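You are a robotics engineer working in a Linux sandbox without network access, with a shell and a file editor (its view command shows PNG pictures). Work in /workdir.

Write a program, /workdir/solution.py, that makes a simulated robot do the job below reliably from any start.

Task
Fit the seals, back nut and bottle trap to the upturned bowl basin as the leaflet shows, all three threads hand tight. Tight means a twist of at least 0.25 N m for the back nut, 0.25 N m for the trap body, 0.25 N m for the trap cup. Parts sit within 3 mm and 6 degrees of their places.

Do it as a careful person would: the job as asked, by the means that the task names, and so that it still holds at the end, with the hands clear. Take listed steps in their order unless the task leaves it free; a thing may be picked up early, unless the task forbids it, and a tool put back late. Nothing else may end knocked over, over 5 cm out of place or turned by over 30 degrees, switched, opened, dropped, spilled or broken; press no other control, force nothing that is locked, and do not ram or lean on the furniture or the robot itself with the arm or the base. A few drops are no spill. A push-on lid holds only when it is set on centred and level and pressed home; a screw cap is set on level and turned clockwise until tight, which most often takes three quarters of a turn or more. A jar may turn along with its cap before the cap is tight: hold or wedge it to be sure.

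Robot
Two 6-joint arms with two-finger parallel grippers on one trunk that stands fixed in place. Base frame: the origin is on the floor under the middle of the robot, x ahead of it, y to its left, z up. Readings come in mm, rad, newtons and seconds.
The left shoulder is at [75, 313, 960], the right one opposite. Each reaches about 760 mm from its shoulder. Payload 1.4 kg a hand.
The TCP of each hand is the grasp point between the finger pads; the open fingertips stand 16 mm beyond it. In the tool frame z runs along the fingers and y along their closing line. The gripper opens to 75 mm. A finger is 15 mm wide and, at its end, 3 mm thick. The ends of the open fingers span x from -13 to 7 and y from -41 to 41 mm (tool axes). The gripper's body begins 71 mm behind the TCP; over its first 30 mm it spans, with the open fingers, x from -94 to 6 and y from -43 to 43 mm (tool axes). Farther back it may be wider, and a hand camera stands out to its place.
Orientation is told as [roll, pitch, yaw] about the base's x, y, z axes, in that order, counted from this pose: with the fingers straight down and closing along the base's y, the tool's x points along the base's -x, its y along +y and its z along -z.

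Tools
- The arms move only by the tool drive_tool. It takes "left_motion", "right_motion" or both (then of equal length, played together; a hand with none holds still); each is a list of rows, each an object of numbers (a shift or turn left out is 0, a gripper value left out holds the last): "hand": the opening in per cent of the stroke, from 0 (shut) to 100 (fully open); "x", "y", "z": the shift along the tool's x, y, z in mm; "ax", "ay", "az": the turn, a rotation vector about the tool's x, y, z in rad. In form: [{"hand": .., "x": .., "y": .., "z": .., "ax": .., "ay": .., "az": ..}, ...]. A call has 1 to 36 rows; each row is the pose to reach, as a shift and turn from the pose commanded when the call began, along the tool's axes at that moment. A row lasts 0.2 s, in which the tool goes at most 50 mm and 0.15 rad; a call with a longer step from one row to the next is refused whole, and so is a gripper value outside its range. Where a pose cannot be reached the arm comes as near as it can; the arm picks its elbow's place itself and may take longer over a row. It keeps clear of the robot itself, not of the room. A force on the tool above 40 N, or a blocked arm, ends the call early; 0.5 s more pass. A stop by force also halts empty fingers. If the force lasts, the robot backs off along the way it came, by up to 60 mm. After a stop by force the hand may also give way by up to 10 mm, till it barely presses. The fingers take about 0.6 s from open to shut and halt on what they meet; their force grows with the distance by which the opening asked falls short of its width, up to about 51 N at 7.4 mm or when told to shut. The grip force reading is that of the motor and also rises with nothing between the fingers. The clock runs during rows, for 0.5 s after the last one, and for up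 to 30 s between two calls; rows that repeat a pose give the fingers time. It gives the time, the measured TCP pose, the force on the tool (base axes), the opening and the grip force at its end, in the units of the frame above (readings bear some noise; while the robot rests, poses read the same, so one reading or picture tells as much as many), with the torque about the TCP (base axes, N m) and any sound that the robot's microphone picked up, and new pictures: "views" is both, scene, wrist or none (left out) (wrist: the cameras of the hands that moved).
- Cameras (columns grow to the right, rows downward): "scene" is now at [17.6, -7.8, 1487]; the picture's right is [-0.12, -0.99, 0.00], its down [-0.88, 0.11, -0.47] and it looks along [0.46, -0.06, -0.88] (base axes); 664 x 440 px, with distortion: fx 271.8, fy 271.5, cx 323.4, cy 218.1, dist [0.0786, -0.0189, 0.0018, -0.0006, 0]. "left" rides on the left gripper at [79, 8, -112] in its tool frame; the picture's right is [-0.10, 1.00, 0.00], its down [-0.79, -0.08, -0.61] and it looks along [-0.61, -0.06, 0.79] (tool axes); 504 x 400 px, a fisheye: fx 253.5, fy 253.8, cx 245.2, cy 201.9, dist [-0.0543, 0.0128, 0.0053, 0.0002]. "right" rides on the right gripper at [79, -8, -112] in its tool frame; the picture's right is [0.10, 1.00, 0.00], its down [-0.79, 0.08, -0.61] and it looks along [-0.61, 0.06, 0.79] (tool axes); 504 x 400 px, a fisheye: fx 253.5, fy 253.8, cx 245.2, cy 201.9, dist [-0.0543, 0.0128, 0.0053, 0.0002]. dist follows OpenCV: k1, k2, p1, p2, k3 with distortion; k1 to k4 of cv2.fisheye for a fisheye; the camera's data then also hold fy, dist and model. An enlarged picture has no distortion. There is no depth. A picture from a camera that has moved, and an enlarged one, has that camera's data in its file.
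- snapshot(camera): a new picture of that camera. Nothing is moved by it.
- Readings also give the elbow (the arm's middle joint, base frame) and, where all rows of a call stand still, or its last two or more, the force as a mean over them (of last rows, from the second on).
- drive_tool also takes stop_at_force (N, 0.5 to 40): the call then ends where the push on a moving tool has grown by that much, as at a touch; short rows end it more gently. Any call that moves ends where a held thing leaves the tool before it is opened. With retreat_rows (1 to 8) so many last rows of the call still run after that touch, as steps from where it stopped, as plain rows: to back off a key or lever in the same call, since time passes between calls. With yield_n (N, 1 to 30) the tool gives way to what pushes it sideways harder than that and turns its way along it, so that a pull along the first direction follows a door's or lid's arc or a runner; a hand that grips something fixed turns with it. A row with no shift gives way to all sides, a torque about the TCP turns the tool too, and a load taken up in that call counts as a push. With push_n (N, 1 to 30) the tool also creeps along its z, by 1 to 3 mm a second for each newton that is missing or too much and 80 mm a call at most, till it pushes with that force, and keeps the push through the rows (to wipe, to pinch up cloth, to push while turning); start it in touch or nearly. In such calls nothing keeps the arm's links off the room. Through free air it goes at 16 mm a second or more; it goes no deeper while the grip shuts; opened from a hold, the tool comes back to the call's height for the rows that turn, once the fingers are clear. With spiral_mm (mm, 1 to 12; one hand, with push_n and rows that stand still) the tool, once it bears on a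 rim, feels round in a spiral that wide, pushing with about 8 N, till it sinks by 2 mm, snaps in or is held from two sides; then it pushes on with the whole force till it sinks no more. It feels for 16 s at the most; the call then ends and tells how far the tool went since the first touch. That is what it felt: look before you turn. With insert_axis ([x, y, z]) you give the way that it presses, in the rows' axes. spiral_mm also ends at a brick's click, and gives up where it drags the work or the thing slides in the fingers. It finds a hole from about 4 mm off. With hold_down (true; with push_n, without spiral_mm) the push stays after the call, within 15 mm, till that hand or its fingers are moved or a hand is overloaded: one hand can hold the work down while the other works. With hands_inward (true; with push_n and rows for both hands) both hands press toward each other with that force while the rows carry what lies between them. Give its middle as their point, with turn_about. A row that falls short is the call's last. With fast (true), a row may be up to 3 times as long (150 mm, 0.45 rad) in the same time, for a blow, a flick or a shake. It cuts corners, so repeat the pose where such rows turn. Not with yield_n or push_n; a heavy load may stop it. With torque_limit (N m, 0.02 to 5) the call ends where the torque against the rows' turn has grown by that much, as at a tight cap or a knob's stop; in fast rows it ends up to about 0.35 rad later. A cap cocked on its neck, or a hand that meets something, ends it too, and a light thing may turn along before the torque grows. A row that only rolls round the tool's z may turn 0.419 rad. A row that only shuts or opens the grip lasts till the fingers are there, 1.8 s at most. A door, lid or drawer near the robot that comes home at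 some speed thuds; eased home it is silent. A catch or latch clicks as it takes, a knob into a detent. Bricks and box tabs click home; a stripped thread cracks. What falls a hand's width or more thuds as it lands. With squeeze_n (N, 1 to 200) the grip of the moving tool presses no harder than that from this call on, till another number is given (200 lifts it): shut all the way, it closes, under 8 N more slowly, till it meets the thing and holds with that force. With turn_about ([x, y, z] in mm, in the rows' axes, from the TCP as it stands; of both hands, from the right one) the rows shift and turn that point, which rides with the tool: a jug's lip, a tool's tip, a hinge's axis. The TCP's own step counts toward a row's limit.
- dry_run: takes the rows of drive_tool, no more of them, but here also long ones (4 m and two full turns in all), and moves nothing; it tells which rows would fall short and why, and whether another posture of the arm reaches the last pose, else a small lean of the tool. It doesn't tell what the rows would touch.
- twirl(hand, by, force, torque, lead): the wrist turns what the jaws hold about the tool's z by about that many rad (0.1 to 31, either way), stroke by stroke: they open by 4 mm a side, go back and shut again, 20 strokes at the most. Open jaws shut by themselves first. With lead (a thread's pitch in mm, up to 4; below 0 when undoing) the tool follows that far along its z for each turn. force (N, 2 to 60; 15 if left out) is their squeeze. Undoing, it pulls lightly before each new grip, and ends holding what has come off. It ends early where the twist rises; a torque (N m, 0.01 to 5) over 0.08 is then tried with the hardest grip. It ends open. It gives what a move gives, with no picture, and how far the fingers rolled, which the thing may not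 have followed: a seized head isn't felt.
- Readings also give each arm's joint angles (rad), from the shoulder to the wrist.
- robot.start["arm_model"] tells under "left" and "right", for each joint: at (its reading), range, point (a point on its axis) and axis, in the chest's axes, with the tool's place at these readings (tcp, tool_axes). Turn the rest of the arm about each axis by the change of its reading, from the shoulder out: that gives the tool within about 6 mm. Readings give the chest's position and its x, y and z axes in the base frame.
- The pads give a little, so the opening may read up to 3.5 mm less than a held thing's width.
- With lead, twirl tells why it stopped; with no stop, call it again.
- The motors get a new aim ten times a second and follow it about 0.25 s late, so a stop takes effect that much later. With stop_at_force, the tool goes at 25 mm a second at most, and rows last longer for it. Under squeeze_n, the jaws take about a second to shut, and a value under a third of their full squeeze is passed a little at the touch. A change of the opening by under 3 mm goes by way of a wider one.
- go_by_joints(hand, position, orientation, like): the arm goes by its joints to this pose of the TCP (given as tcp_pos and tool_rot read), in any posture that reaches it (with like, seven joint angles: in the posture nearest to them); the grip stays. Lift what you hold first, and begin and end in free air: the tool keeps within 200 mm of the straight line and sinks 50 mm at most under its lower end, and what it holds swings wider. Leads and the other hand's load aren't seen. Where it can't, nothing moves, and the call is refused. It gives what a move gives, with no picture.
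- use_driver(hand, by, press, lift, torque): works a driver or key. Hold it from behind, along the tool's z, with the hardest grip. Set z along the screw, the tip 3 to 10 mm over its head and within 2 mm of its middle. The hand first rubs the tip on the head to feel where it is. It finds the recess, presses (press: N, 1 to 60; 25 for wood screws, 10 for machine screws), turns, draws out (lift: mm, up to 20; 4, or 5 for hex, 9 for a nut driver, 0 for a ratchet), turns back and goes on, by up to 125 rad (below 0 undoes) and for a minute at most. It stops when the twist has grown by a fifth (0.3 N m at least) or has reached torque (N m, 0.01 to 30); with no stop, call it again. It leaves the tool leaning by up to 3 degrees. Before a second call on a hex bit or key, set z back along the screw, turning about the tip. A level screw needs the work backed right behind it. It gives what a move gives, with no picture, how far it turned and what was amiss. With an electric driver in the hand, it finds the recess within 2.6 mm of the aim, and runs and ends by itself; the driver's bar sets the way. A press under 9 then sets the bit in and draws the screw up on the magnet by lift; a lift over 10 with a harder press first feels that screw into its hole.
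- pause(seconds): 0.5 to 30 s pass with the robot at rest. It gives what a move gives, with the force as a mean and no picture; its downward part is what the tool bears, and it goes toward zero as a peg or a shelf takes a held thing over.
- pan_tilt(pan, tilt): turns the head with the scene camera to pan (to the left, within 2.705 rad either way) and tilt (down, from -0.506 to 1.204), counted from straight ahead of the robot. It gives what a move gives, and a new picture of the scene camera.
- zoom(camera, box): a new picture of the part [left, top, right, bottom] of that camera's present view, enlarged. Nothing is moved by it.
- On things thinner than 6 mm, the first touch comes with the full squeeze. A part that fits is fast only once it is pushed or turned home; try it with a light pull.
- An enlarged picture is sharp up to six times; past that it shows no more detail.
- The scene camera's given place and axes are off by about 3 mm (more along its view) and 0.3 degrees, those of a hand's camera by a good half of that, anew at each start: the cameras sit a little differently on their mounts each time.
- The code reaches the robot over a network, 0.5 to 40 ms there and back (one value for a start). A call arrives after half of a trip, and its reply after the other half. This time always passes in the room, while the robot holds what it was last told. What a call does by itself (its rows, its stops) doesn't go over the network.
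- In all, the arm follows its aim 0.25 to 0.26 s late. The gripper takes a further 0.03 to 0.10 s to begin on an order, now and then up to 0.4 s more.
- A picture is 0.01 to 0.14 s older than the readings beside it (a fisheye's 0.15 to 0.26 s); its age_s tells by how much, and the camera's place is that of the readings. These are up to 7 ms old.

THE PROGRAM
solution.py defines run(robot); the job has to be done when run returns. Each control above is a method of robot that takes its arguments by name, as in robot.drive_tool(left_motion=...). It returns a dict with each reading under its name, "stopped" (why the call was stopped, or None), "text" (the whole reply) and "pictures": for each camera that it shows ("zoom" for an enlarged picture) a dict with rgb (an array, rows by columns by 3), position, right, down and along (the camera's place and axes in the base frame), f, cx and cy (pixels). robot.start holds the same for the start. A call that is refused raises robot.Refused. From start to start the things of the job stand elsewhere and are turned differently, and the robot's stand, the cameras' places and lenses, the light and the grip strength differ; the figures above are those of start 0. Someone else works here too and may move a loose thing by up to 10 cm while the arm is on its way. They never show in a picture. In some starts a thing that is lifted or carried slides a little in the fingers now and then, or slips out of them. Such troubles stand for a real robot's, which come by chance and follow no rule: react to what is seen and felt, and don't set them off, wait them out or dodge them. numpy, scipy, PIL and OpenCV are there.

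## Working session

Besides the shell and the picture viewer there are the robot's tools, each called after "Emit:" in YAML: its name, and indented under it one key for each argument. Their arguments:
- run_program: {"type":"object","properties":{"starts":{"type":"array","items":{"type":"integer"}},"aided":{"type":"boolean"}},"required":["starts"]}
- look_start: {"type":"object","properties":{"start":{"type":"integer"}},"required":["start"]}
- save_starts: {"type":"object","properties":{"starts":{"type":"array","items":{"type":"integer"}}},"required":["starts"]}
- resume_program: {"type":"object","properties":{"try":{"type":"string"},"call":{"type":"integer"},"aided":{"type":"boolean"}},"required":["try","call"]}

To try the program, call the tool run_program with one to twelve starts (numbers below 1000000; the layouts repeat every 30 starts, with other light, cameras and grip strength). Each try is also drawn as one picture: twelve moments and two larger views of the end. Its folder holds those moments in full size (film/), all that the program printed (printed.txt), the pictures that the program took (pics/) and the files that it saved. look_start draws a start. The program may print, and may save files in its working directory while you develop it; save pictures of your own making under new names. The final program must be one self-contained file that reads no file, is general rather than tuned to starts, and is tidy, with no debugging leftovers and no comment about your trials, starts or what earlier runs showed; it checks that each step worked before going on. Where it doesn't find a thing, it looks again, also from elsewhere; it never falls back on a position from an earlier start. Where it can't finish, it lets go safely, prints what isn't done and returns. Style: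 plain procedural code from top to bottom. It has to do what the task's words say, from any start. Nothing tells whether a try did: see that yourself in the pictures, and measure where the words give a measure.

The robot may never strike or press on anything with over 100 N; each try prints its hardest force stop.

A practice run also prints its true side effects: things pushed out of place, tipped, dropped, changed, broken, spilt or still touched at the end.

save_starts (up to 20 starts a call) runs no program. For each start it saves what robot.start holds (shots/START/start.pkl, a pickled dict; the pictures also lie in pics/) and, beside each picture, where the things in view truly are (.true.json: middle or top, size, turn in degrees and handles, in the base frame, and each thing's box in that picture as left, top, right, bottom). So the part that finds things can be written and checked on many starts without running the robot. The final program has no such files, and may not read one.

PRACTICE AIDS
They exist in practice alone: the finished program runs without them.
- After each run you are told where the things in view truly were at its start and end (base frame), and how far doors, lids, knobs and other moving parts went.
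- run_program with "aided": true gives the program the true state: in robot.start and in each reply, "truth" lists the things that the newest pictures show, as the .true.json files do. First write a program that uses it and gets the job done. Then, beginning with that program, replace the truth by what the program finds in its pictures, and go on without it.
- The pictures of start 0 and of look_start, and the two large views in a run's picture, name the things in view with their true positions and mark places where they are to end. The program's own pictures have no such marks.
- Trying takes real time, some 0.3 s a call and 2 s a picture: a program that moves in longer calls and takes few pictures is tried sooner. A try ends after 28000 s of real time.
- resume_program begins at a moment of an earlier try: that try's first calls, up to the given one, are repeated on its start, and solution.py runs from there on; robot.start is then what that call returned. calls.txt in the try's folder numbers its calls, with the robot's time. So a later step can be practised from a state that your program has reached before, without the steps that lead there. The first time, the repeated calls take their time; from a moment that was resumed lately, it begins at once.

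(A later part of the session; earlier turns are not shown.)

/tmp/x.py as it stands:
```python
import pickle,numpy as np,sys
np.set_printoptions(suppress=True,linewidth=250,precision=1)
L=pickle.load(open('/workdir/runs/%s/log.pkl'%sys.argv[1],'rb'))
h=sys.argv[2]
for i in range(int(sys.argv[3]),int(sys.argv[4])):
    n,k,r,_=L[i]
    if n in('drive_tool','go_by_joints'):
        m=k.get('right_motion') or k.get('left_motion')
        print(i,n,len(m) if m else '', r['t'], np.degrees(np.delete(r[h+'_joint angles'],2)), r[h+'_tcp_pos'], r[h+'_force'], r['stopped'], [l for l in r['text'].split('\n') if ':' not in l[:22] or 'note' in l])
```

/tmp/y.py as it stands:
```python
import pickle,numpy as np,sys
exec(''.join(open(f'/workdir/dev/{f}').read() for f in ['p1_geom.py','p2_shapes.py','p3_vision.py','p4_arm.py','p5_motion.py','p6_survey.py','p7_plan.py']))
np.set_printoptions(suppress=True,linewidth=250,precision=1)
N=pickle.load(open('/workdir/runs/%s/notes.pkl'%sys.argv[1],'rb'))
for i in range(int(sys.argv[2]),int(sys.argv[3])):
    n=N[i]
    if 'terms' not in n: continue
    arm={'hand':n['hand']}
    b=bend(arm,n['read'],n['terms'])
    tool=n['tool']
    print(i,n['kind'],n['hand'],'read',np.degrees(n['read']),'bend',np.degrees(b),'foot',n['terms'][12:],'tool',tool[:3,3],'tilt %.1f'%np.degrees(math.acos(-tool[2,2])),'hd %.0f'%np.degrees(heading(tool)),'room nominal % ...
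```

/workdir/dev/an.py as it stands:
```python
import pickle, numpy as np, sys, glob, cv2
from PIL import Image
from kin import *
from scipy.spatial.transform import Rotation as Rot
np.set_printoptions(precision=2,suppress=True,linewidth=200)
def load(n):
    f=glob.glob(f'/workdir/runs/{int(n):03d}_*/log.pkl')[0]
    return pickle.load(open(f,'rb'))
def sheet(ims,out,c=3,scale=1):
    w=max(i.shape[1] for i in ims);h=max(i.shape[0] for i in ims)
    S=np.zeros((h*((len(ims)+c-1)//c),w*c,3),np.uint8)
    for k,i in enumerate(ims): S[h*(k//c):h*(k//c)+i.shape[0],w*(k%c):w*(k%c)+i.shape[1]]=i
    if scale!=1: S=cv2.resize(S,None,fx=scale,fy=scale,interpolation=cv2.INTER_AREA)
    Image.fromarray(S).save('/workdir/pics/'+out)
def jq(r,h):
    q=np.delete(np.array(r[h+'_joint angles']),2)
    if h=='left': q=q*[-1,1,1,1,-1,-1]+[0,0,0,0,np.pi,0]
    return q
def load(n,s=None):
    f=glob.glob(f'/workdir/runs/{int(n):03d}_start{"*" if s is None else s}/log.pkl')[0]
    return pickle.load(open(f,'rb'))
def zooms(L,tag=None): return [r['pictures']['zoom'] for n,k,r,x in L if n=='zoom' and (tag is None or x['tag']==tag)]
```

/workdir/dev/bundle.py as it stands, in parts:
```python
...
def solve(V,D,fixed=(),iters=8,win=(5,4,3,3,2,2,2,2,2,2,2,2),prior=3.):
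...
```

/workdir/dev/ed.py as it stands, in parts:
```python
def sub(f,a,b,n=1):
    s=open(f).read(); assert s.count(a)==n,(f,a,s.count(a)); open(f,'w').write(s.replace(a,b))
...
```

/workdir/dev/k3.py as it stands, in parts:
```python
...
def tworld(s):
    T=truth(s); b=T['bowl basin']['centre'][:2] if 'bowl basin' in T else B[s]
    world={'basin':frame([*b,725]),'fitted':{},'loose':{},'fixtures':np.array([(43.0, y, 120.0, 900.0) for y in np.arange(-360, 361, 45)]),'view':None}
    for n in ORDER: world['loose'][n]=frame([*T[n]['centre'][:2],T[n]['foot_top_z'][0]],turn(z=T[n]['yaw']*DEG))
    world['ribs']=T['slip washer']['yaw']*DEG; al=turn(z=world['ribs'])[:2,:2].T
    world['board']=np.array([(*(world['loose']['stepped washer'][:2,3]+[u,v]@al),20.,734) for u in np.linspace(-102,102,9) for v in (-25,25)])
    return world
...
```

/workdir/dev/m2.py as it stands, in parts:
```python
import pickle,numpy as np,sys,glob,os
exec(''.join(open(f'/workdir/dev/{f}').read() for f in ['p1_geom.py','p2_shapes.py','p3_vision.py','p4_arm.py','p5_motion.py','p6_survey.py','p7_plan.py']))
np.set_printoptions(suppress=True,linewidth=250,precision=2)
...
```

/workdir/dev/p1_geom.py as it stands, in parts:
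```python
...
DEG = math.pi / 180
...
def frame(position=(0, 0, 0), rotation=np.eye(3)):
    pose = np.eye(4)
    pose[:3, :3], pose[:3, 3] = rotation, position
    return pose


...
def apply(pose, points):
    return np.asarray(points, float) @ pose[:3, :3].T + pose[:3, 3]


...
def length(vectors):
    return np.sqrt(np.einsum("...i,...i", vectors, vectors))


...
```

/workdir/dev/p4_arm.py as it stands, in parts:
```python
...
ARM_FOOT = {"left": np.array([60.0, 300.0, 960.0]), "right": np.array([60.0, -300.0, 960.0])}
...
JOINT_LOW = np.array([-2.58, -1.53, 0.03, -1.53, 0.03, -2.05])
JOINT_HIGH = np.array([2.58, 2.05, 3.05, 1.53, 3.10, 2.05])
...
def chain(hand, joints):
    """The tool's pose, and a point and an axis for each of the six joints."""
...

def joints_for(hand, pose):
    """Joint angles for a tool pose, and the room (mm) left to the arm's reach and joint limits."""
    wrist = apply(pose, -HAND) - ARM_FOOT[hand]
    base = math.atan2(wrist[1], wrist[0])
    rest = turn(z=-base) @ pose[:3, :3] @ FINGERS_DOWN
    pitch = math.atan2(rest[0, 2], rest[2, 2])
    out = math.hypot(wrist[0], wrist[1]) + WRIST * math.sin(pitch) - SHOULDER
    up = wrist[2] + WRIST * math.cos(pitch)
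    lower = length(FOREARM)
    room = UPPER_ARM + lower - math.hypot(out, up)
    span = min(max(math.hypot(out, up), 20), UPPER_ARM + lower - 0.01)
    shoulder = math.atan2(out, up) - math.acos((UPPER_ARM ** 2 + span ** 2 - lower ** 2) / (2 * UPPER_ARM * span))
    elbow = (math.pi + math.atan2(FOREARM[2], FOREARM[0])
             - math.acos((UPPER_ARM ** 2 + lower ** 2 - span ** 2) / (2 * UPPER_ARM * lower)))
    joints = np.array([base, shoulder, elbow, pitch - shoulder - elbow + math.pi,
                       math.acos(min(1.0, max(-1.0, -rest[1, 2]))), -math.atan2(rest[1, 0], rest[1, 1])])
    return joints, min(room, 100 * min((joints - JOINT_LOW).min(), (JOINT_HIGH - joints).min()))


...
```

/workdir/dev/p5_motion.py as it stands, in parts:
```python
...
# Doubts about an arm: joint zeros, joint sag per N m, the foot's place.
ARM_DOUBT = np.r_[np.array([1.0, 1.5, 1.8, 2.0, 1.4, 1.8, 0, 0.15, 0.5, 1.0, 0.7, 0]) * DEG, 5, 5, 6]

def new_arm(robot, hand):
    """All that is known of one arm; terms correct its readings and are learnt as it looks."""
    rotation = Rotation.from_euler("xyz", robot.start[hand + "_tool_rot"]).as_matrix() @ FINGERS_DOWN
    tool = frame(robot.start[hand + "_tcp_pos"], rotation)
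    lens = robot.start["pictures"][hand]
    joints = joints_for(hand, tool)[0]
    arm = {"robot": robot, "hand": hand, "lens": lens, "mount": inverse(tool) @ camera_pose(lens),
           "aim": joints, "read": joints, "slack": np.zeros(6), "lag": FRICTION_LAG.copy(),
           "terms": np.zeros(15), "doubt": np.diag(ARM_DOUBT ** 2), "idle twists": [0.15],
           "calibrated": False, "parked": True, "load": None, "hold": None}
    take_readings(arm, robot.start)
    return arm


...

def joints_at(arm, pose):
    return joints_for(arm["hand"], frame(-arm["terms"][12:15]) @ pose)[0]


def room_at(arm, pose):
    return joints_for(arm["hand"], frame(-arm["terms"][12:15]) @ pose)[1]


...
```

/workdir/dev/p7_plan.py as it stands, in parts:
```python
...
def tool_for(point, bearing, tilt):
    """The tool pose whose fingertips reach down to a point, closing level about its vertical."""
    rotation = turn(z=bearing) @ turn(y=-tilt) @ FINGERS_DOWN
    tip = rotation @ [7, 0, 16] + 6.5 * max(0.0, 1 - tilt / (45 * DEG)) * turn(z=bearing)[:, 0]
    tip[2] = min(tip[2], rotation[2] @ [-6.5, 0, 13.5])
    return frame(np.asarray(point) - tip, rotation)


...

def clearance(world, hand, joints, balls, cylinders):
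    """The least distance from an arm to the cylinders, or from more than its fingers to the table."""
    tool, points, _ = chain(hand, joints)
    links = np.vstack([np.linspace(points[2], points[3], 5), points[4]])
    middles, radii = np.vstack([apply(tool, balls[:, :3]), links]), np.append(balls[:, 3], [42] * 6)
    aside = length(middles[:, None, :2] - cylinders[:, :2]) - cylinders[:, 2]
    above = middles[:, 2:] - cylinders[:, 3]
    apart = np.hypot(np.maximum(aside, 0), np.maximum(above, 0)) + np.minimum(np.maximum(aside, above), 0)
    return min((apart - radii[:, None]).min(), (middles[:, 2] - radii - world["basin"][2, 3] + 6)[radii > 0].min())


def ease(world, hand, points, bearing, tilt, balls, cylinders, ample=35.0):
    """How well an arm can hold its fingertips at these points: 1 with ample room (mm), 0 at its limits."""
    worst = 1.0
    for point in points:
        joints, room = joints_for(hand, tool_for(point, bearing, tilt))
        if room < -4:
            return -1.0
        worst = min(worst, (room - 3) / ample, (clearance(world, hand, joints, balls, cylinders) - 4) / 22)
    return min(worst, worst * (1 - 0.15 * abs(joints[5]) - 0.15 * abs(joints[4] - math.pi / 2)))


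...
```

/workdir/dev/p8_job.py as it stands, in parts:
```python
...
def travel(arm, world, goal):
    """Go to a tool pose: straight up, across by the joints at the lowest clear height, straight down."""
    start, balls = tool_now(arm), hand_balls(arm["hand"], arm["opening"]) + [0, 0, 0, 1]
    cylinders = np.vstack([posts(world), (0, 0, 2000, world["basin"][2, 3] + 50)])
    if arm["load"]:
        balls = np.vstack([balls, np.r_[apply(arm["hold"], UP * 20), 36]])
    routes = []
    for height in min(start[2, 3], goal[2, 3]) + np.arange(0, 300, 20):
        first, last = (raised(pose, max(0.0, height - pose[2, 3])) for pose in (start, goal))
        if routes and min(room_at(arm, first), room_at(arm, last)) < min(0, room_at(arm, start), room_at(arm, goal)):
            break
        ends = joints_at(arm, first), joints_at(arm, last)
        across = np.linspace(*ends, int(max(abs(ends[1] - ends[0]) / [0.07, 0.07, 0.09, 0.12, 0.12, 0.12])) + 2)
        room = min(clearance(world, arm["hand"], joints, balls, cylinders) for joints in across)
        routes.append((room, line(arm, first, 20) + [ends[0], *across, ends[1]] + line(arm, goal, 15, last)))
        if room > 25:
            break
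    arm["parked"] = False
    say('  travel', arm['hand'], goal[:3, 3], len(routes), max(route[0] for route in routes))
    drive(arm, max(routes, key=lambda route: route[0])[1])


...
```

```bash
cd /workdir/dev && python3 /tmp/x.py 028_start214 left 200 218 | cut -c1-130; python3 /tmp/y.py 028_start214 56 63
```

```text
201 drive_tool 34 405.4 [16.8 62.8 61.  21.9 87.2 -2.5] [623.8, 123.2, 771.4] [-4.7, 0.9, 0.5] None ["left joints allow a turn abo
203 drive_tool 8 408.1 [16.  66.4 60.3 19.1 87.4 -3.6] [628.9, 131.4, 744.7] [-4.3, 0.9, 1.5] None ["left joints allow a turn abou
205 drive_tool 7 410.5 [16.1 68.  60.  17.8 87.4 -3.4] [628.9, 131.0, 731.4] [-7.3, 2.5, 1.0] None ["left joints allow a turn abou
206 drive_tool 4 412.0 [16.1 67.9 60.2 17.7 87.4 -3.4] [628.7, 131.1, 731.5] [-3.4, 0.7, 0.7] None ["left joints allow a turn abou
207 drive_tool 8 414.2 [16.  65.2 59.9 21.8 87.4 -3.4] [624.7, 132.6, 753.7] [3.4, -0.8, -3.4] None ["left joints allow a turn abo
209 drive_tool 22 419.9 [39.3 72.2 20.4 53.4 88.8 -1.5] [535.5, -92.8, 865.6] [4.8, -4.0, -1.7] None ["left joints allow a turn ab
211 drive_tool 13 428.8 [38.7 70.7 26.  48.9 89.1 -0.8] [541.8, -88.6, 855.1] [-9.2, 6.4, 0.8] None ["left joints allow a turn abo
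212 go_by_joints  429.6 [38.7 69.3 27.8 47.9 89.  -0.7] [542.3, -88.9, 860.5] [-8.0, 5.6, -0.1] None []
213 drive_tool 9 431.9 [38.7 74.9 18.8 52.5 89.3 -0.8] [543.5, -88.6, 849.1] [2.0, -2.9, 3.9] None ["left joints allow a turn abou
214 go_by_joints  432.7 [38.6 74.1 19.9 50.7 89.2 -0.7] [547.1, -91.8, 853.3] [2.2, -2.7, 1.1] None []
215 go_by_joints  433.5 [38.7 74.2 19.5 51.5 89.2 -0.7] [545.7, -91.3, 853.9] [2.9, -1.2, -0.4] None []
216 drive_tool 22 438.9 [ 60.5  64.5  52.6  36.9 124.8  42.9] [403.8, -165.3, 796.8] [-5.3, 8.9, 10.6] None ["left joints allow a 
217 go_by_joints  439.7 [ 60.3  65.1  54.1  36.6 124.1  42.8] [399.8, -158.3, 781.7] [-3.5, 6.8, -0.3] None []
56 part left read [-16.8  62.8  61.   21.9  92.8   2.5] bend [-0.9  0.1 -0.2 -5.6 -1.1 -1.4] foot [-25.1   9.8  -5.5] tool [617.5 121.  775.8] tilt 39.9 hd -20 room nominal 70.2 motor 43.3
57 part left read [-16.   66.4  60.3  19.1  92.6   3.6] bend [-0.8  0.1 -0.2 -5.6 -1.  -1.3] foot [-25.4   9.7  -5.5] tool [621.9 127.5 749. ] tilt 39.9 hd -20 room nominal 68.7 motor 41.9
58 held left read [-16.   65.2  59.9  21.8  92.6   3.4] bend [-0.8  0.1 -0.2 -5.6 -1.  -1.3] foot [-25.6   9.6  -5.3] tool [618.2 128.6 758.4] tilt 38.8 hd -20 room nominal 68.4 motor 41.2
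59 stack left read [-39.3  72.2  20.4  53.4  91.2   1.5] bend [-0.8  0.2 -0.1 -5.7 -1.  -1.3] foot [-25.6   9.6  -5.3] tool [ 522.8 -101.2  870.1] tilt 39.6 hd -40 room nominal 27.1 motor 0.9
60 stack left read [-39.3  72.2  20.4  53.4  91.2   1.5] bend [-0.8  0.2 -0.1 -5.7 -1.  -1.3] foot [-25.6   9.6  -5.3] tool [ 522.8 -101.2  870.1] tilt 39.6 hd -40 room nominal 27.1 motor 0.9
61 stack left read [-39.3  72.2  20.4  53.4  91.2   1.5] bend [-0.8  0.2 -0.1 -5.7 -1.  -1.3] foot [-25.6   9.6  -5.3] tool [ 522.8 -101.2  870.1] tilt 39.6 hd -40 room nominal 27.1 motor 0.9
62 held left read [-39.3  72.2  20.4  53.4  91.2   1.5] bend [-0.8  0.2 -0.1 -5.7 -1.  -1.3] foot [-25.6   9.6  -5.3] tool [ 522.8 -101.2  870.1] tilt 39.6 hd -40 room nominal 27.1 motor 0.9
```

```bash
cd /workdir/dev && cat mv.py; python3 mv.py 028; python3 mv.py 027; python3 mv.py 019; cat p2_shapes.py
```

```text
# mv.py run : when did loose things move
import pickle,glob,sys,numpy as np
for f in sorted(glob.glob(f'/workdir/runs/{sys.argv[1]}_start{sys.argv[2] if len(sys.argv)>2 else ""}*/log.pkl')):
    L=pickle.load(open(f,'rb')); last={}; first={}; done=set()
    for c,(n,k,r,_) in enumerate(L):
        for t in r.get('truth',[]):
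            nm=t['name']; p=np.array(t['centre'])
            if nm in last and nm not in done and np.linalg.norm(p-last[nm][1])>2.5:
                if p[2]-first[nm][2]>8: done.add(nm)
                else: print(f.split('/')[-2],nm,'c%d'%last[nm][0],last[nm][1],'-> c%d'%c,p,'yaw',last[nm][2],t['yaw'],'tilt',t['tilt'])
            last[nm]=(c,p,t['yaw']); first.setdefault(nm,p)
028_start213 trap cup c452 [ 463. -281.  751.] -> c453 [ 453. -364.  751.] yaw 127.0 128.0 tilt 0
028_start214 back nut c185 [632. 124. 731.] -> c186 [628. 125. 731.] yaw -49.0 -49.0 tilt 0
028_start219 cup seal c428 [492.   3. 742.] -> c429 [494.   2. 744.] yaw -89.0 -88.0 tilt 6
028_start221 stepped washer c254 [430.  54. 745.] -> c255 [433.  53. 746.] yaw -84.0 -84.0 tilt 0
028_start226 thick seal c34 [374. 315. 729.] -> c35 [376. 316. 731.] yaw 14.0 14.0 tilt 1
028_start226 back nut c123 [703. 130. 731.] -> c124 [778. 126. 731.] yaw 137.0 138.0 tilt 0
028_start226 back nut c124 [778. 126. 731.] -> c125 [782. 126. 731.] yaw 138.0 137.0 tilt 0
028_start226 back nut c125 [782. 126. 731.] -> c126 [785. 125. 731.] yaw 137.0 137.0 tilt 0
027_start181 back nut c120 [ 355. -138.  731.] -> c121 [378. -69. 731.] yaw -86.0 -91.0 tilt 0
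027_start190 stepped washer c79 [372. 112. 745.] -> c80 [378.  97. 745.] yaw -84.0 -90.0 tilt 0
027_start206 back nut c102 [ 358. -158.  731.] -> c103 [371. -80. 731.] yaw -65.0 -61.0 tilt 0
019_start185 thick seal c19 [631. 121. 729.] -> c20 [571. 105. 729.] yaw -105.0 -105.0 tilt 0
019_start188 thick seal c20 [715. 174. 729.] -> c21 [814. 188. 729.] yaw -74.0 -80.0 tilt 0
019_start199 cup seal c442 [494.  63. 742.] -> c443 [495.  61. 744.] yaw -96.0 -96.0 tilt 4
019_start206 back nut c129 [ 358. -158.  731.] -> c130 [ 391. -224.  731.] yaw -65.0 -69.0 tilt 0
# ---------------------------------------------------------------- shapes

# Mixes of log red, green and blue that are higher on a part than on whatever lies behind it.
TINTS = {"plain": (0, 0, 0), "black": (-0.3, -0.3, -0.3), "blue": (-1, 0, 1), "red": (1, -1, 0),
         "green": (-1, 1, 0), "brass": (0.5, 0.5, -1), "white": (0.6, -0.2, 0.3)}

# A finger from root to tip: tool z, tool x of its sloping back, thickness.
FINGER = np.array([(-62, -60, 27), (-10, -23, 7), (5, -13, 4.4), (16, -4, 2.6)], float)
# A finger's outline as the hand camera sees it: up its outer edge, over the tip, down its back.
FINGER_OUTLINE = np.array([(7, 12.9, -25), (7, 8.65, -15), (7, 7.05, -10), (7, 2.7, 14.3), (7, 2.3, 15), (7, 1.0, 15),
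                           (-6.5, 0, 13), (-13.6, 0, 5), (-20.8, 0, -5), (-29.8, 0, -20)])


def lathe(tint, outline, flats=0.0):
    """A turned shape from its half section, listed anticlockwise.

    Each corner is (radius, height, weight of its circle, weight of the flank that follows);
    a circle of negative weight lies on a rounded face and shows only as an outline.
    With flats, the outside is cut to a hexagon of that half width.
    """
    outline = np.array(outline, float)
    corners = outline[:, :2]
    runs = np.roll(corners, -1, 0) - corners
    normals = unit(runs[:, ::-1] * [1, -1])
    creases, flanks = [np.zeros((0, 13))], [np.zeros((0, 5))]
    for index, (r, z, circle, flank) in enumerate(outline):
        if circle:
            angles = np.linspace(0, 2 * math.pi, int(min(r, 45) * 3), endpoint=False)
            out = np.c_[np.cos(angles), np.sin(angles), 0 * angles]
            faces = [out * normal[0] + UP * normal[1] for normal in normals[[index - 1, index]]]
            creases.append(np.c_[out * r + UP * z, np.cross(UP, out), faces[0], faces[1], 0 * angles + circle])
        if flank:
            count = max(1, round(length(runs[index]) / 2))
            spots = corners[index] + runs[index] * (np.arange(count)[:, None] + 0.5) / count
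            flanks.append(np.c_[spots, np.tile([*normals[index], flank], (count, 1))])
    height = corners[:, 1].max()
    for angle in np.arange(6 if flats else 0) * 60 * DEG:
        out, along = turn(z=angle)[:, 0], turn(z=angle)[:, 1]
        for share in np.linspace(-0.5, 0.5, 13):
            for z, face in ((0, -UP), (height, UP)):
                creases.append([np.r_[(out + along * share) * flats + UP * z, along, out, face, 1]])
        for z in np.linspace(0, height, 7)[1:-1]:
            corner = (out + along * 0.566) * flats + UP * z
            creases.append([np.r_[corner, UP, out, turn(z=angle + 60 * DEG)[:, 0], 1]])
    section = np.zeros((int(height * 5) + 6, int(corners[:, 0].max() * 5) + 4), np.uint8)
    cv2.fillPoly(section, [np.round(corners * 5 + [0, 2]).astype(np.int32)], 1)
    section = cv2.erode(section, np.ones((5, 5), np.uint8)) > 0
    creases = np.vstack(creases)
    return {"tint": tint, "flats": flats, "height": height, "radius": corners[:, 0].max(), "section": section,
            "creases": np.split(creases[:, :12], 4, axis=1) + [creases[:, 12]], "flanks": np.vstack(flanks)}


def finger_pair(opening):
    """The outlines of both fingers as a shape that can be located."""
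    creases = []
    for side in (-1, 1):
        corners = (FINGER_OUTLINE + [-0.7, opening / 2, 0.2]) * [1, side, 1]
        for index, (start, end) in enumerate(zip(corners, corners[1:])):
            faces = [1, 0, 0, 0, side * (index < 4), 0.3] if index < 5 else [0, -side, 0, -1, 0, 0.5]
            count = 0 if index == 5 else 12 if index == 4 else int(length(end - start))
            creases += [np.r_[point, unit(end - start), faces, 1] for point in np.linspace(start, end, count)]
    creases = np.array(creases)
    return {"tint": "black", "flats": 0.0, "section": np.zeros((1, 1), bool), "flanks": np.zeros((0, 5)),
            "creases": np.split(creases[:, :12], 4, axis=1) + [creases[:, 12]]}


def ring(tint, inner, outer, height):
    return lathe(tint, [(inner, 0, 1, 0), (outer, 0, 1, 1), (outer, height, 1, 0), (inner, height, 1, 0)])


DOME = np.array([(118.0, 0.0), (114.9, 7.6), (112.9, 15.1), (111.1, 22.4), (108.7, 29.5), (104.9, 36.1),
                 (99.9, 42.0), (94.3, 47.2), (88.3, 51.8), (82.1, 55.8), (75.8, 59.2), (69.2, 61.9),
                 (62.6, 64.0), (56.0, 65.3), (49.3, 65.8), (42.6, 65.6)])
BOSS_TOP, TAIL_TOP = 74.0, 114.0
BASIN = [
    (lathe("white", [(0, 0, 0, 0)] + [(r, z, -1, 0.4) for r, z in DOME] + [(0, 64, 0, 0)]), frame()),
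    (lathe("plain", [(0, 0, 0, 0), (45.0, 0, 0.5, 0), (43.15, 6.3, 0.5, 0), (0, 6.3, 0, 0)]), frame(UP * 67.7)),
    (lathe("brass", [(16.25, 0, 0, 0), (20.78, 0, 1, 1), (20.78, 37.9, 0.5, 0), (19.6, 40, 1, 0),
                     (17.2, 40, 0, 0), (16.25, 39, 1, 0)]), frame(UP * BOSS_TOP))]

SHAPES = {
    "thick seal": lathe("black", [(21.3, 0.2, 1, 0), (28.5, 0.2, 1, 1), (28.5, 8.9, 0.5, 0), (22.3, 8.9, -1, 0),
                                  (21.3, 7.9, 0.5, 0)]),
    "slip washer": ring("blue", 22.05, 28.5, 4.0),
    "back nut": lathe("brass", [(21.55, 0, 1, 0), (29.4, 0, 0, 0), (29.4, 11.5, 0, 0), (21.55, 11.5, 1, 0)], 25.5),
    "stepped washer": lathe("red", [(12.05, 0, 1, 0), (14.9, 0, 1, 1), (14.9, 6.9, 0, 0), (20.5, 6.9, 1, 1),
                                    (20.5, 10.9, 1, 0), (12.05, 10.9, 1, 0)]),
    "trap body": lathe("plain", [(21, 0, 0, 0), (27.5, 0, 1, 1), (27.5, 48.9, 1, 0), (22.9, 49.4, 0, 1),
                                 (22.9, 64.5, -1, 0), (21.65, 65.7, 1, 0), (16.7, 65.7, 1, 0), (15.2, 64.2, 1, 0),
                                 (15.2, 20, 0, 0), (21, 20, 0, 0)]),
    "dip tube": lathe("plain", [(12, 0, 0, 0), (14.5, 0, 1, 1), (14.5, 61, -1, 0), (13.5, 62, -1, 0), (12, 62, 1, 0)]),
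    "cup seal": ring("green", 24.1, 27.5, 3.9),
    "trap cup": lathe("plain", [(24, 0, 0, 0), (28.7, 0, 1, 1), (28.5, 47.5, 0, 0), (28.3, 48.8, -1, 0),
                                (27.1, 51, -1, 0), (24.9, 52.3, -1, 0), (0, 52.5, 0, 0), (0, 50, 0, 0),
                                (24, 50, 0, 0)])}
```

```bash
cd /workdir/dev && cat lib.py | head -30; cat stub.py; cat > /tmp/z.py <<'E'
import sys; sys.path.insert(0,'/workdir/dev')
from k3 import *
for s in range(30):
    w=tworld(s)
    print(s,w['basin'][:2,3].astype(int),' '.join('%s %d,%d(%d)'%(n.split()[0][:4]+n.split()[1][:2],*p[:2,3],min(length(p[:2,3]-f[:2]) for f in ARM_FOOT.values())) for n,p in w['loose'].items() if n in('thick seal','back nut') or min(length(p[:2,3]-f[:2]) for f in ARM_FOOT.values())>560))
E
python3 /tmp/z.py
```

```text
import os,sys,time,pickle,glob
os.environ["OPENBLAS_NUM_THREADS"]="1"
NOTES=[]; LOG=[]
def note(kind,arm=None,**k): NOTES.append(dict(k,kind=kind))
def say(*a): print(*a)
def truth(n): return ""
for f in sorted(glob.glob('/workdir/dev/p[0-9]_*.py')): exec(compile(open(f).read(),f,'exec'))
from an import load,zooms,sheet,jq
np.set_printoptions(suppress=True,linewidth=200,formatter={"float":lambda v:"%5.2f"%v})
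def draw(pic,group,pose,blockers=(),im=None,s=1,col=None):
    e=contour(pic,group,pose,blockers); u,n=edge_pixels(pic,e,pose)
    if im is None: im=cv2.resize(pic['rgb'],None,fx=s,fy=s,interpolation=cv2.INTER_CUBIC)
    for p,t in zip(u,e[:,10]): cv2.circle(im,tuple(int(round(v)) for v in (p+.5)*s-.5),1,col or ((255,0,255) if t else (0,255,255)),-1)
    return im
cv2.setNumThreads(1)
import lib,sys,k3
from lib import *
class Refused(Exception): pass
class Stub:
    Refused=Refused
    def __init__(s,k):
        s.start=pickle.load(open(f'../shots/{k}/start.pkl','rb')); s.W=k3.tworld(k); s.P={n:p.copy() for n,p in s.W['loose'].items()}
        s.q={h:jq(s.start,h) for h in ARM_FOOT}; s.aim={h:chain(h,s.q[h])[0] for h in s.q}; s.w={h:75. for h in s.q}; s.hold={h:None for h in s.q}
        s.t=0; s.n=0; s.turned={}; s.M=0; s.minroom=(99,); s.pics=0
    def tool(s,h): return chain(h,s.q[h])[0]
    def reply(s):
        r={'stopped':None,'t':s.t,'text':''}; s.n+=1
        for h,q in s.q.items():
            if h=='left': q=(q-[0,0,0,0,np.pi,0])*[-1,1,1,1,-1,-1]
            r[h+'_joint angles']=np.insert(q,2,0).tolist(); r[h+'_gripper_width']=s.w[h]; r[h+'_finger_force']=0; r[h+'_ft_torque']=[0,0,s.M]
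        return r
    def go_by_joints(s,hand,position,orientation,like=None):
        s.aim[hand]=frame(position,Rotation.from_euler('xyz',orientation).as_matrix()@FINGERS_DOWN); return s.reply()
    def drive_tool(s,**k):
        h='left' if 'left_motion' in k else 'right'; rows=k[h+'_motion']; base=s.aim[h]; assert 1<=len(rows)<=36; prev=base
        for r in rows:
            a=base@frame([r['x'],r['y'],r['z']],turn(r['ax'],r['ay'],r['az'])); g=gap(prev,a); prev=a
            assert length(g[:3])<50 and length(g[3:])<.15,g
            j,room=joints_for(h,a)
            if s.hold[h] and s.hold[h][0] not in s.turned: j=j-push_lead({'hand':h,'load':s.hold[h][0]},s.q[h])
            b=heading(s.tool(h))
            s.q[h]=np.clip(s.q[h],j-FRICTION_LAG[1],j-FRICTION_LAG[0]); s.aim[h]=a; s.t+=.2
            if room<s.minroom[0]: s.minroom=(round(room),s.n)
            if s.hold[h]:
                n,H=s.hold[h]
                if n in s.turned:
                    d=wrapped(b-heading(s.tool(h))); s.turned[n]+=d; s.P[n]=frame(apply(s.W['basin'],UP*(FITS[n][1]-min(6.9,s.turned[n]*LEAD))),turn(z=heading(s.P[n])-d)); s.M=.11+max(0,s.turned[n]/DEG-1080)*.04
                else: s.P[n]=s.tool(h)@H
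            if r.get('hand')==0 and not s.hold[h]:
                tip=apply(s.tool(h),(7,0,16)); n=min(s.P,key=lambda n:length(s.P[n][:3,3]+UP*GRIPS[n][1]-tip)+(100*(n not in THREADED) if n in s.turned else 0))
                assert length(s.P[n][:3,3]+UP*GRIPS[n][1]-tip)<12,(n,s.P[n][:3,3]+UP*GRIPS[n][1]-tip)
                s.hold[h]=(n,inverse(s.tool(h))@s.P[n]); s.w[h]=GRIPS[n][0]-1
            if r.get('hand',0)>90:
                s.w[h]=75.
                if s.hold[h]:
                    n=s.hold[h][0]; s.hold[h]=None
                    if n not in s.turned:
                        if length(gap(s.P[n],s.W['basin'])[:2])<10: s.P[n]=frame(apply(s.W['basin'],UP*FITS[n][1]),turn(z=heading(s.P[n]))); s.turned[n]=0
                        else: s.P[n]=frame([*s.P[n][:2,3],725],turn(z=heading(s.P[n])))
        s.t+=.5; return s.reply()
def go(k,loud):
    R=Stub(k)
    def survey(robot,world,pans):
        world.update({x:R.W[x] for x in('basin','fixtures','view','ribs','board')}); world['loose']={n:R.P[n].copy() for n in ORDER if n not in R.turned}
    def find(group,guess):
        n=[n for n in SHAPES if SHAPES[n] is group[0][0]]
        if not n: return R.W['basin'].copy() if len(group)>1 else guess
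        P=R.P[n[0]].copy()
        if length(gap(P,R.W['basin'])[:2])<10 and P[2,3]-725<FITS[n[0]][0]: P[:2,3]=R.W['basin'][:2,3]
        return P@frame(rotation=turn(z=wrapped(heading(guess)-heading(P)) - (wrapped(heading(guess)-heading(P),60*DEG) if n[0]=='back nut' else 0)))
    def hp(*a): R.pics+=1; return {}
    lib.survey=survey; lib.hand_picture=hp
    lib.locate=lambda pic,group,guess,*a,**k:(find(group,guess),.8,np.eye(6)*[9,9,9,1e4,1e4,1e4])
    lib.refine=lambda pic,group,pose,*a:(find(group,pose),.8,None)
    lib.PLAY[:]=0
    S=[]; lib.say=(lambda *a:print(R.n,*a)) if loud else (lambda *a:S.append(a))
    lib.run(R); print(k,round(R.t),R.n,R.pics,'room',R.minroom,'travel',round(min([a[-1] for a in S if a[0]=='  travel'],default=0)),[round(R.turned.get(n,0)/DEG) for n in THREADED],flush=True)
if __name__=='__main__':
    for k in sys.argv[2:]: go(int(k),sys.argv[1]=='v')
0 [535 -50] thicse 587,323(527) backnu 639,197(588)
1 [ 535 -150] thicse 693,251(634) backnu 355,-138(336) diptu 648,-455(608)
2 [ 535 -200] thicse 550,207(498) backnu 597,13(608) trapcu 751,-444(705)
3 [ 535 -100] thicse 363,267(304) backnu 623,81(604)
4 [ 535 -100] thicse 613,222(558) backnu 632,125(598)
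5 [ 535 -100] thicse 631,121(598) backnu 695,235(638)
6 [ 585 -150] thicse 647,118(614) backnu 562,218(508) trapcu 678,-361(621)
7 [535 -50] thicse 674,319(614) backnu 376,229(323)
8 [ 585 -100] thicse 715,174(667) backnu 438,223(385) trapcu 621,-327(561)
9 [ 535 -200] thicse 373,169(339) backnu 614,79(596)
10 [ 535 -150] thicse 557,237(500) backnu 669,86(645) diptu 566,-576(576) trapcu 637,-430(591)
11 [ 535 -200] thicse 541,290(481) backnu 677,207(623) trapcu 622,-389(569)
12 [ 535 -100] thicse 370,80(380) backnu 384,177(346)
13 [635   0] thicse 502,477(476) backnu 749,221(693) trapcu 699,-193(647)
14 [ 585 -150] thicse 515,323(455) backnu 711,217(656) diptu 662,-445(619)
15 [535 -50] thicse 678,241(620) backnu 564,130(531)
16 [ 535 -100] thicse 374,316(314) backnu 703,131(664)
17 [535 -50] thicse 763,285(703) backnu 590,195(540)
18 [535   0] thicse 359,186(319) backnu 630,307(570)
19 [ 535 -150] thicse 665,129(628) backnu 355,-16(409) diptu 654,-325(594) trapcu 594,-539(585)
20 [535 -50] thicse 669,122(634) backnu 649,346(590)
21 [ 535 -100] thicse 603,182(555) backnu 351,32(395)
22 [535 -50] thicse 606,168(561) backnu 529,227(474)
23 [ 535 -100] thicse 504,275(444) backnu 633,174(586) trapcu 626,-298(566)
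24 [ 535 -100] thicse 639,74(621) backnu 545,132(513) diptu 680,-308(620)
25 [ 535 -200] thicse 370,-16(420) backnu 677,179(628) trapbo 529,-630(573)
26 [ 535 -100] thicse 582,129(549) backnu 358,-158(330)
27 [535 -50] thicse 562,283(502) backnu 580,159(538)
28 [585   0] thicse 688,350(629) backnu 416,-6(461) trapcu 717,-215(662)
29 [520  25] thicse 412,195(367) backnu 284,37(345) trapbo 699,-133(660) trapcu 684,-262(625)
```

```bash
cd /workdir/dev && mkdir -p bak20 && cp p[0-9]_*.py bak20/ && cat ed.py && cat build.sh && cat e11.py && cat > /tmp/e.py <<'E'
import sys; sys.path.insert(0,'/workdir/dev')
from ed import *
sub('p4_arm.py','''def joints_for(hand, pose):
    """Joint angles for a tool pose, and the room (mm) left to the arm's reach and joint limits."""''','''def joints_for(hand, pose, zeros=0.0):
    """Joint angles for a tool pose, and the room (mm) left to the arm's reach and to its motors' limits."""''')
sub('p4_arm.py','''100 * min((joints - JOINT_LOW).min(), (JOINT_HIGH - joints).min()))''','''100 * np.minimum(joints - zeros - JOINT_LOW, JOINT_HIGH - joints + zeros).min())''')
sub('p5_motion.py','''np.array([1.0, 1.5, 1.8, 2.0, 1.4, 1.8, 0, 0.15, 0.5, 1.0, 0.7, 0]) * DEG, 5, 5, 6]''','''np.array([0.5, 0.5, 0.5, 2.6, 1.4, 2.1, 0, 0.06, 0.12, 0.5, 0.6, 0]) * DEG, 12, 4, 6]''')
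sub('p5_motion.py','''           "calibrated": False, "parked": True''','''           "parked": True''')
sub('p5_motion.py','''def joints_at(arm, pose):
    return joints_for(arm["hand"], frame(-arm["terms"][12:15]) @ pose)[0]


def room_at(arm, pose):
    return joints_for(arm["hand"], frame(-arm["terms"][12:15]) @ pose)[1]
''','''def solve(arm, pose):
    return joints_for(arm["hand"], frame(-arm["terms"][12:15]) @ pose, arm["terms"][:6])


def joints_at(arm, pose):
    return solve(arm, pose)[0]


def room_at(arm, pose):
    return solve(arm, pose)[1]
''')
f='p7_plan.py'
sub(f,'''def clearance(world, hand, joints, balls, cylinders):''','''def clearance(world, arm, joints, balls, cylinders):''')
sub(f,'''    tool, points, _ = chain(hand, joints)
    links = np.vstack([np.linspace(points[2], points[3], 5), points[4]])
    middles, radii = np.vstack([apply(tool, balls[:, :3]), links]), np.append(balls[:, 3], [42] * 6)
''','''    tool, points, _ = chain(arm["hand"], joints)
    links = np.vstack([np.linspace(points[2], points[3], 5), points[4]])
    middles, radii = np.vstack([apply(tool, balls[:, :3]), links]) + arm["terms"][12:15], np.r_[balls[:, 3], [42] * 6]
''')
sub(f,'''    worst = 1.0
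    for point in points:
        joints, room = joints_for(hand, tool_for(point, bearing, tilt))''','''    arm, worst = world["arms"][hand], 1.0
    for point in points:
        joints, room = solve(arm, tool_for(point, bearing, tilt))''')
sub(f,'(clearance(world, hand, joints, balls, cylinders) - 4)','(clearance(world, arm, joints, balls, cylinders) - 4)')
f='p8_job.py'
sub(f,'clearance(world, arm["hand"], joints, balls, cylinders) for','clearance(world, arm, joints, balls, cylinders) for')
E
python3 /tmp/e.py; grep -n "arms\|calibrat" p8_job.py
```

```text
def sub(f,a,b,n=1):
    s=open(f).read(); assert s.count(a)==n,(f,a,s.count(a)); open(f,'w').write(s.replace(a,b))
def between(f,a,b,new):
    s=open(f).read(); i=s.index(a); j=s.index(b,i); open(f,'w').write(s[:i]+new+s[j:])
#!/bin/bash
# build.sh exp.py : parts + recorder + experiment
cd /workdir/dev; cat p[0-9]_*.py rec.py "$@" > ../solution.py; python3 -m py_compile ../solution.py && echo built
_fit=fit
def fit(arms,world,name):
    if name in ORDER[:3]: _fit(arms,world,name)
def tighten(arms,world,name): pass
73:def calibrate(arm, world):
100:            arm["calibrated"] = True
138:def busy_hand(arms):
139:    return next((hand for hand, arm in arms.items() if not arm["parked"]), None)
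142:def take_over(arms, world, hand):
144:    if busy_hand(arms) not in (None, hand):
145:        park(arms[busy_hand(arms)], world)
146:    if not arms[hand]["calibrated"]:
147:        calibrate(arms[hand], world)
148:    return arms[hand]
335:def fit(arms, world, name):
342:        arm = take_over(arms, world, hand)
348:            arm = take_over(arms, world, hand)
351:        easy, hand, tilt, bearing, onto = plan_move(world, name, fitting, busy_hand(arms))
355:        arm = take_over(arms, world, hand)
393:def tighten(arms, world, name):
395:    hand, tilt, first, last = plan_strokes(world, name, busy_hand(arms))
397:    arm, placing, home = take_over(arms, world, hand), world["fitted"][name], FITS[name][1] - THREAD_LENGTH
443:def withdraw(arms, world):
444:    """Stand down whatever a hand holds, open the fingers and take the arms away from the table."""
445:    for arm in arms.values():
461:    arms = {hand: new_arm(robot, hand) for hand in ARM_FOOT}
465:    note('start', None, arms=arms, world=world)
466:    for arm in arms.values():
474:                withdraw(arms, world)
477:            work(arms, world, name)
486:            withdraw(arms, world)
```

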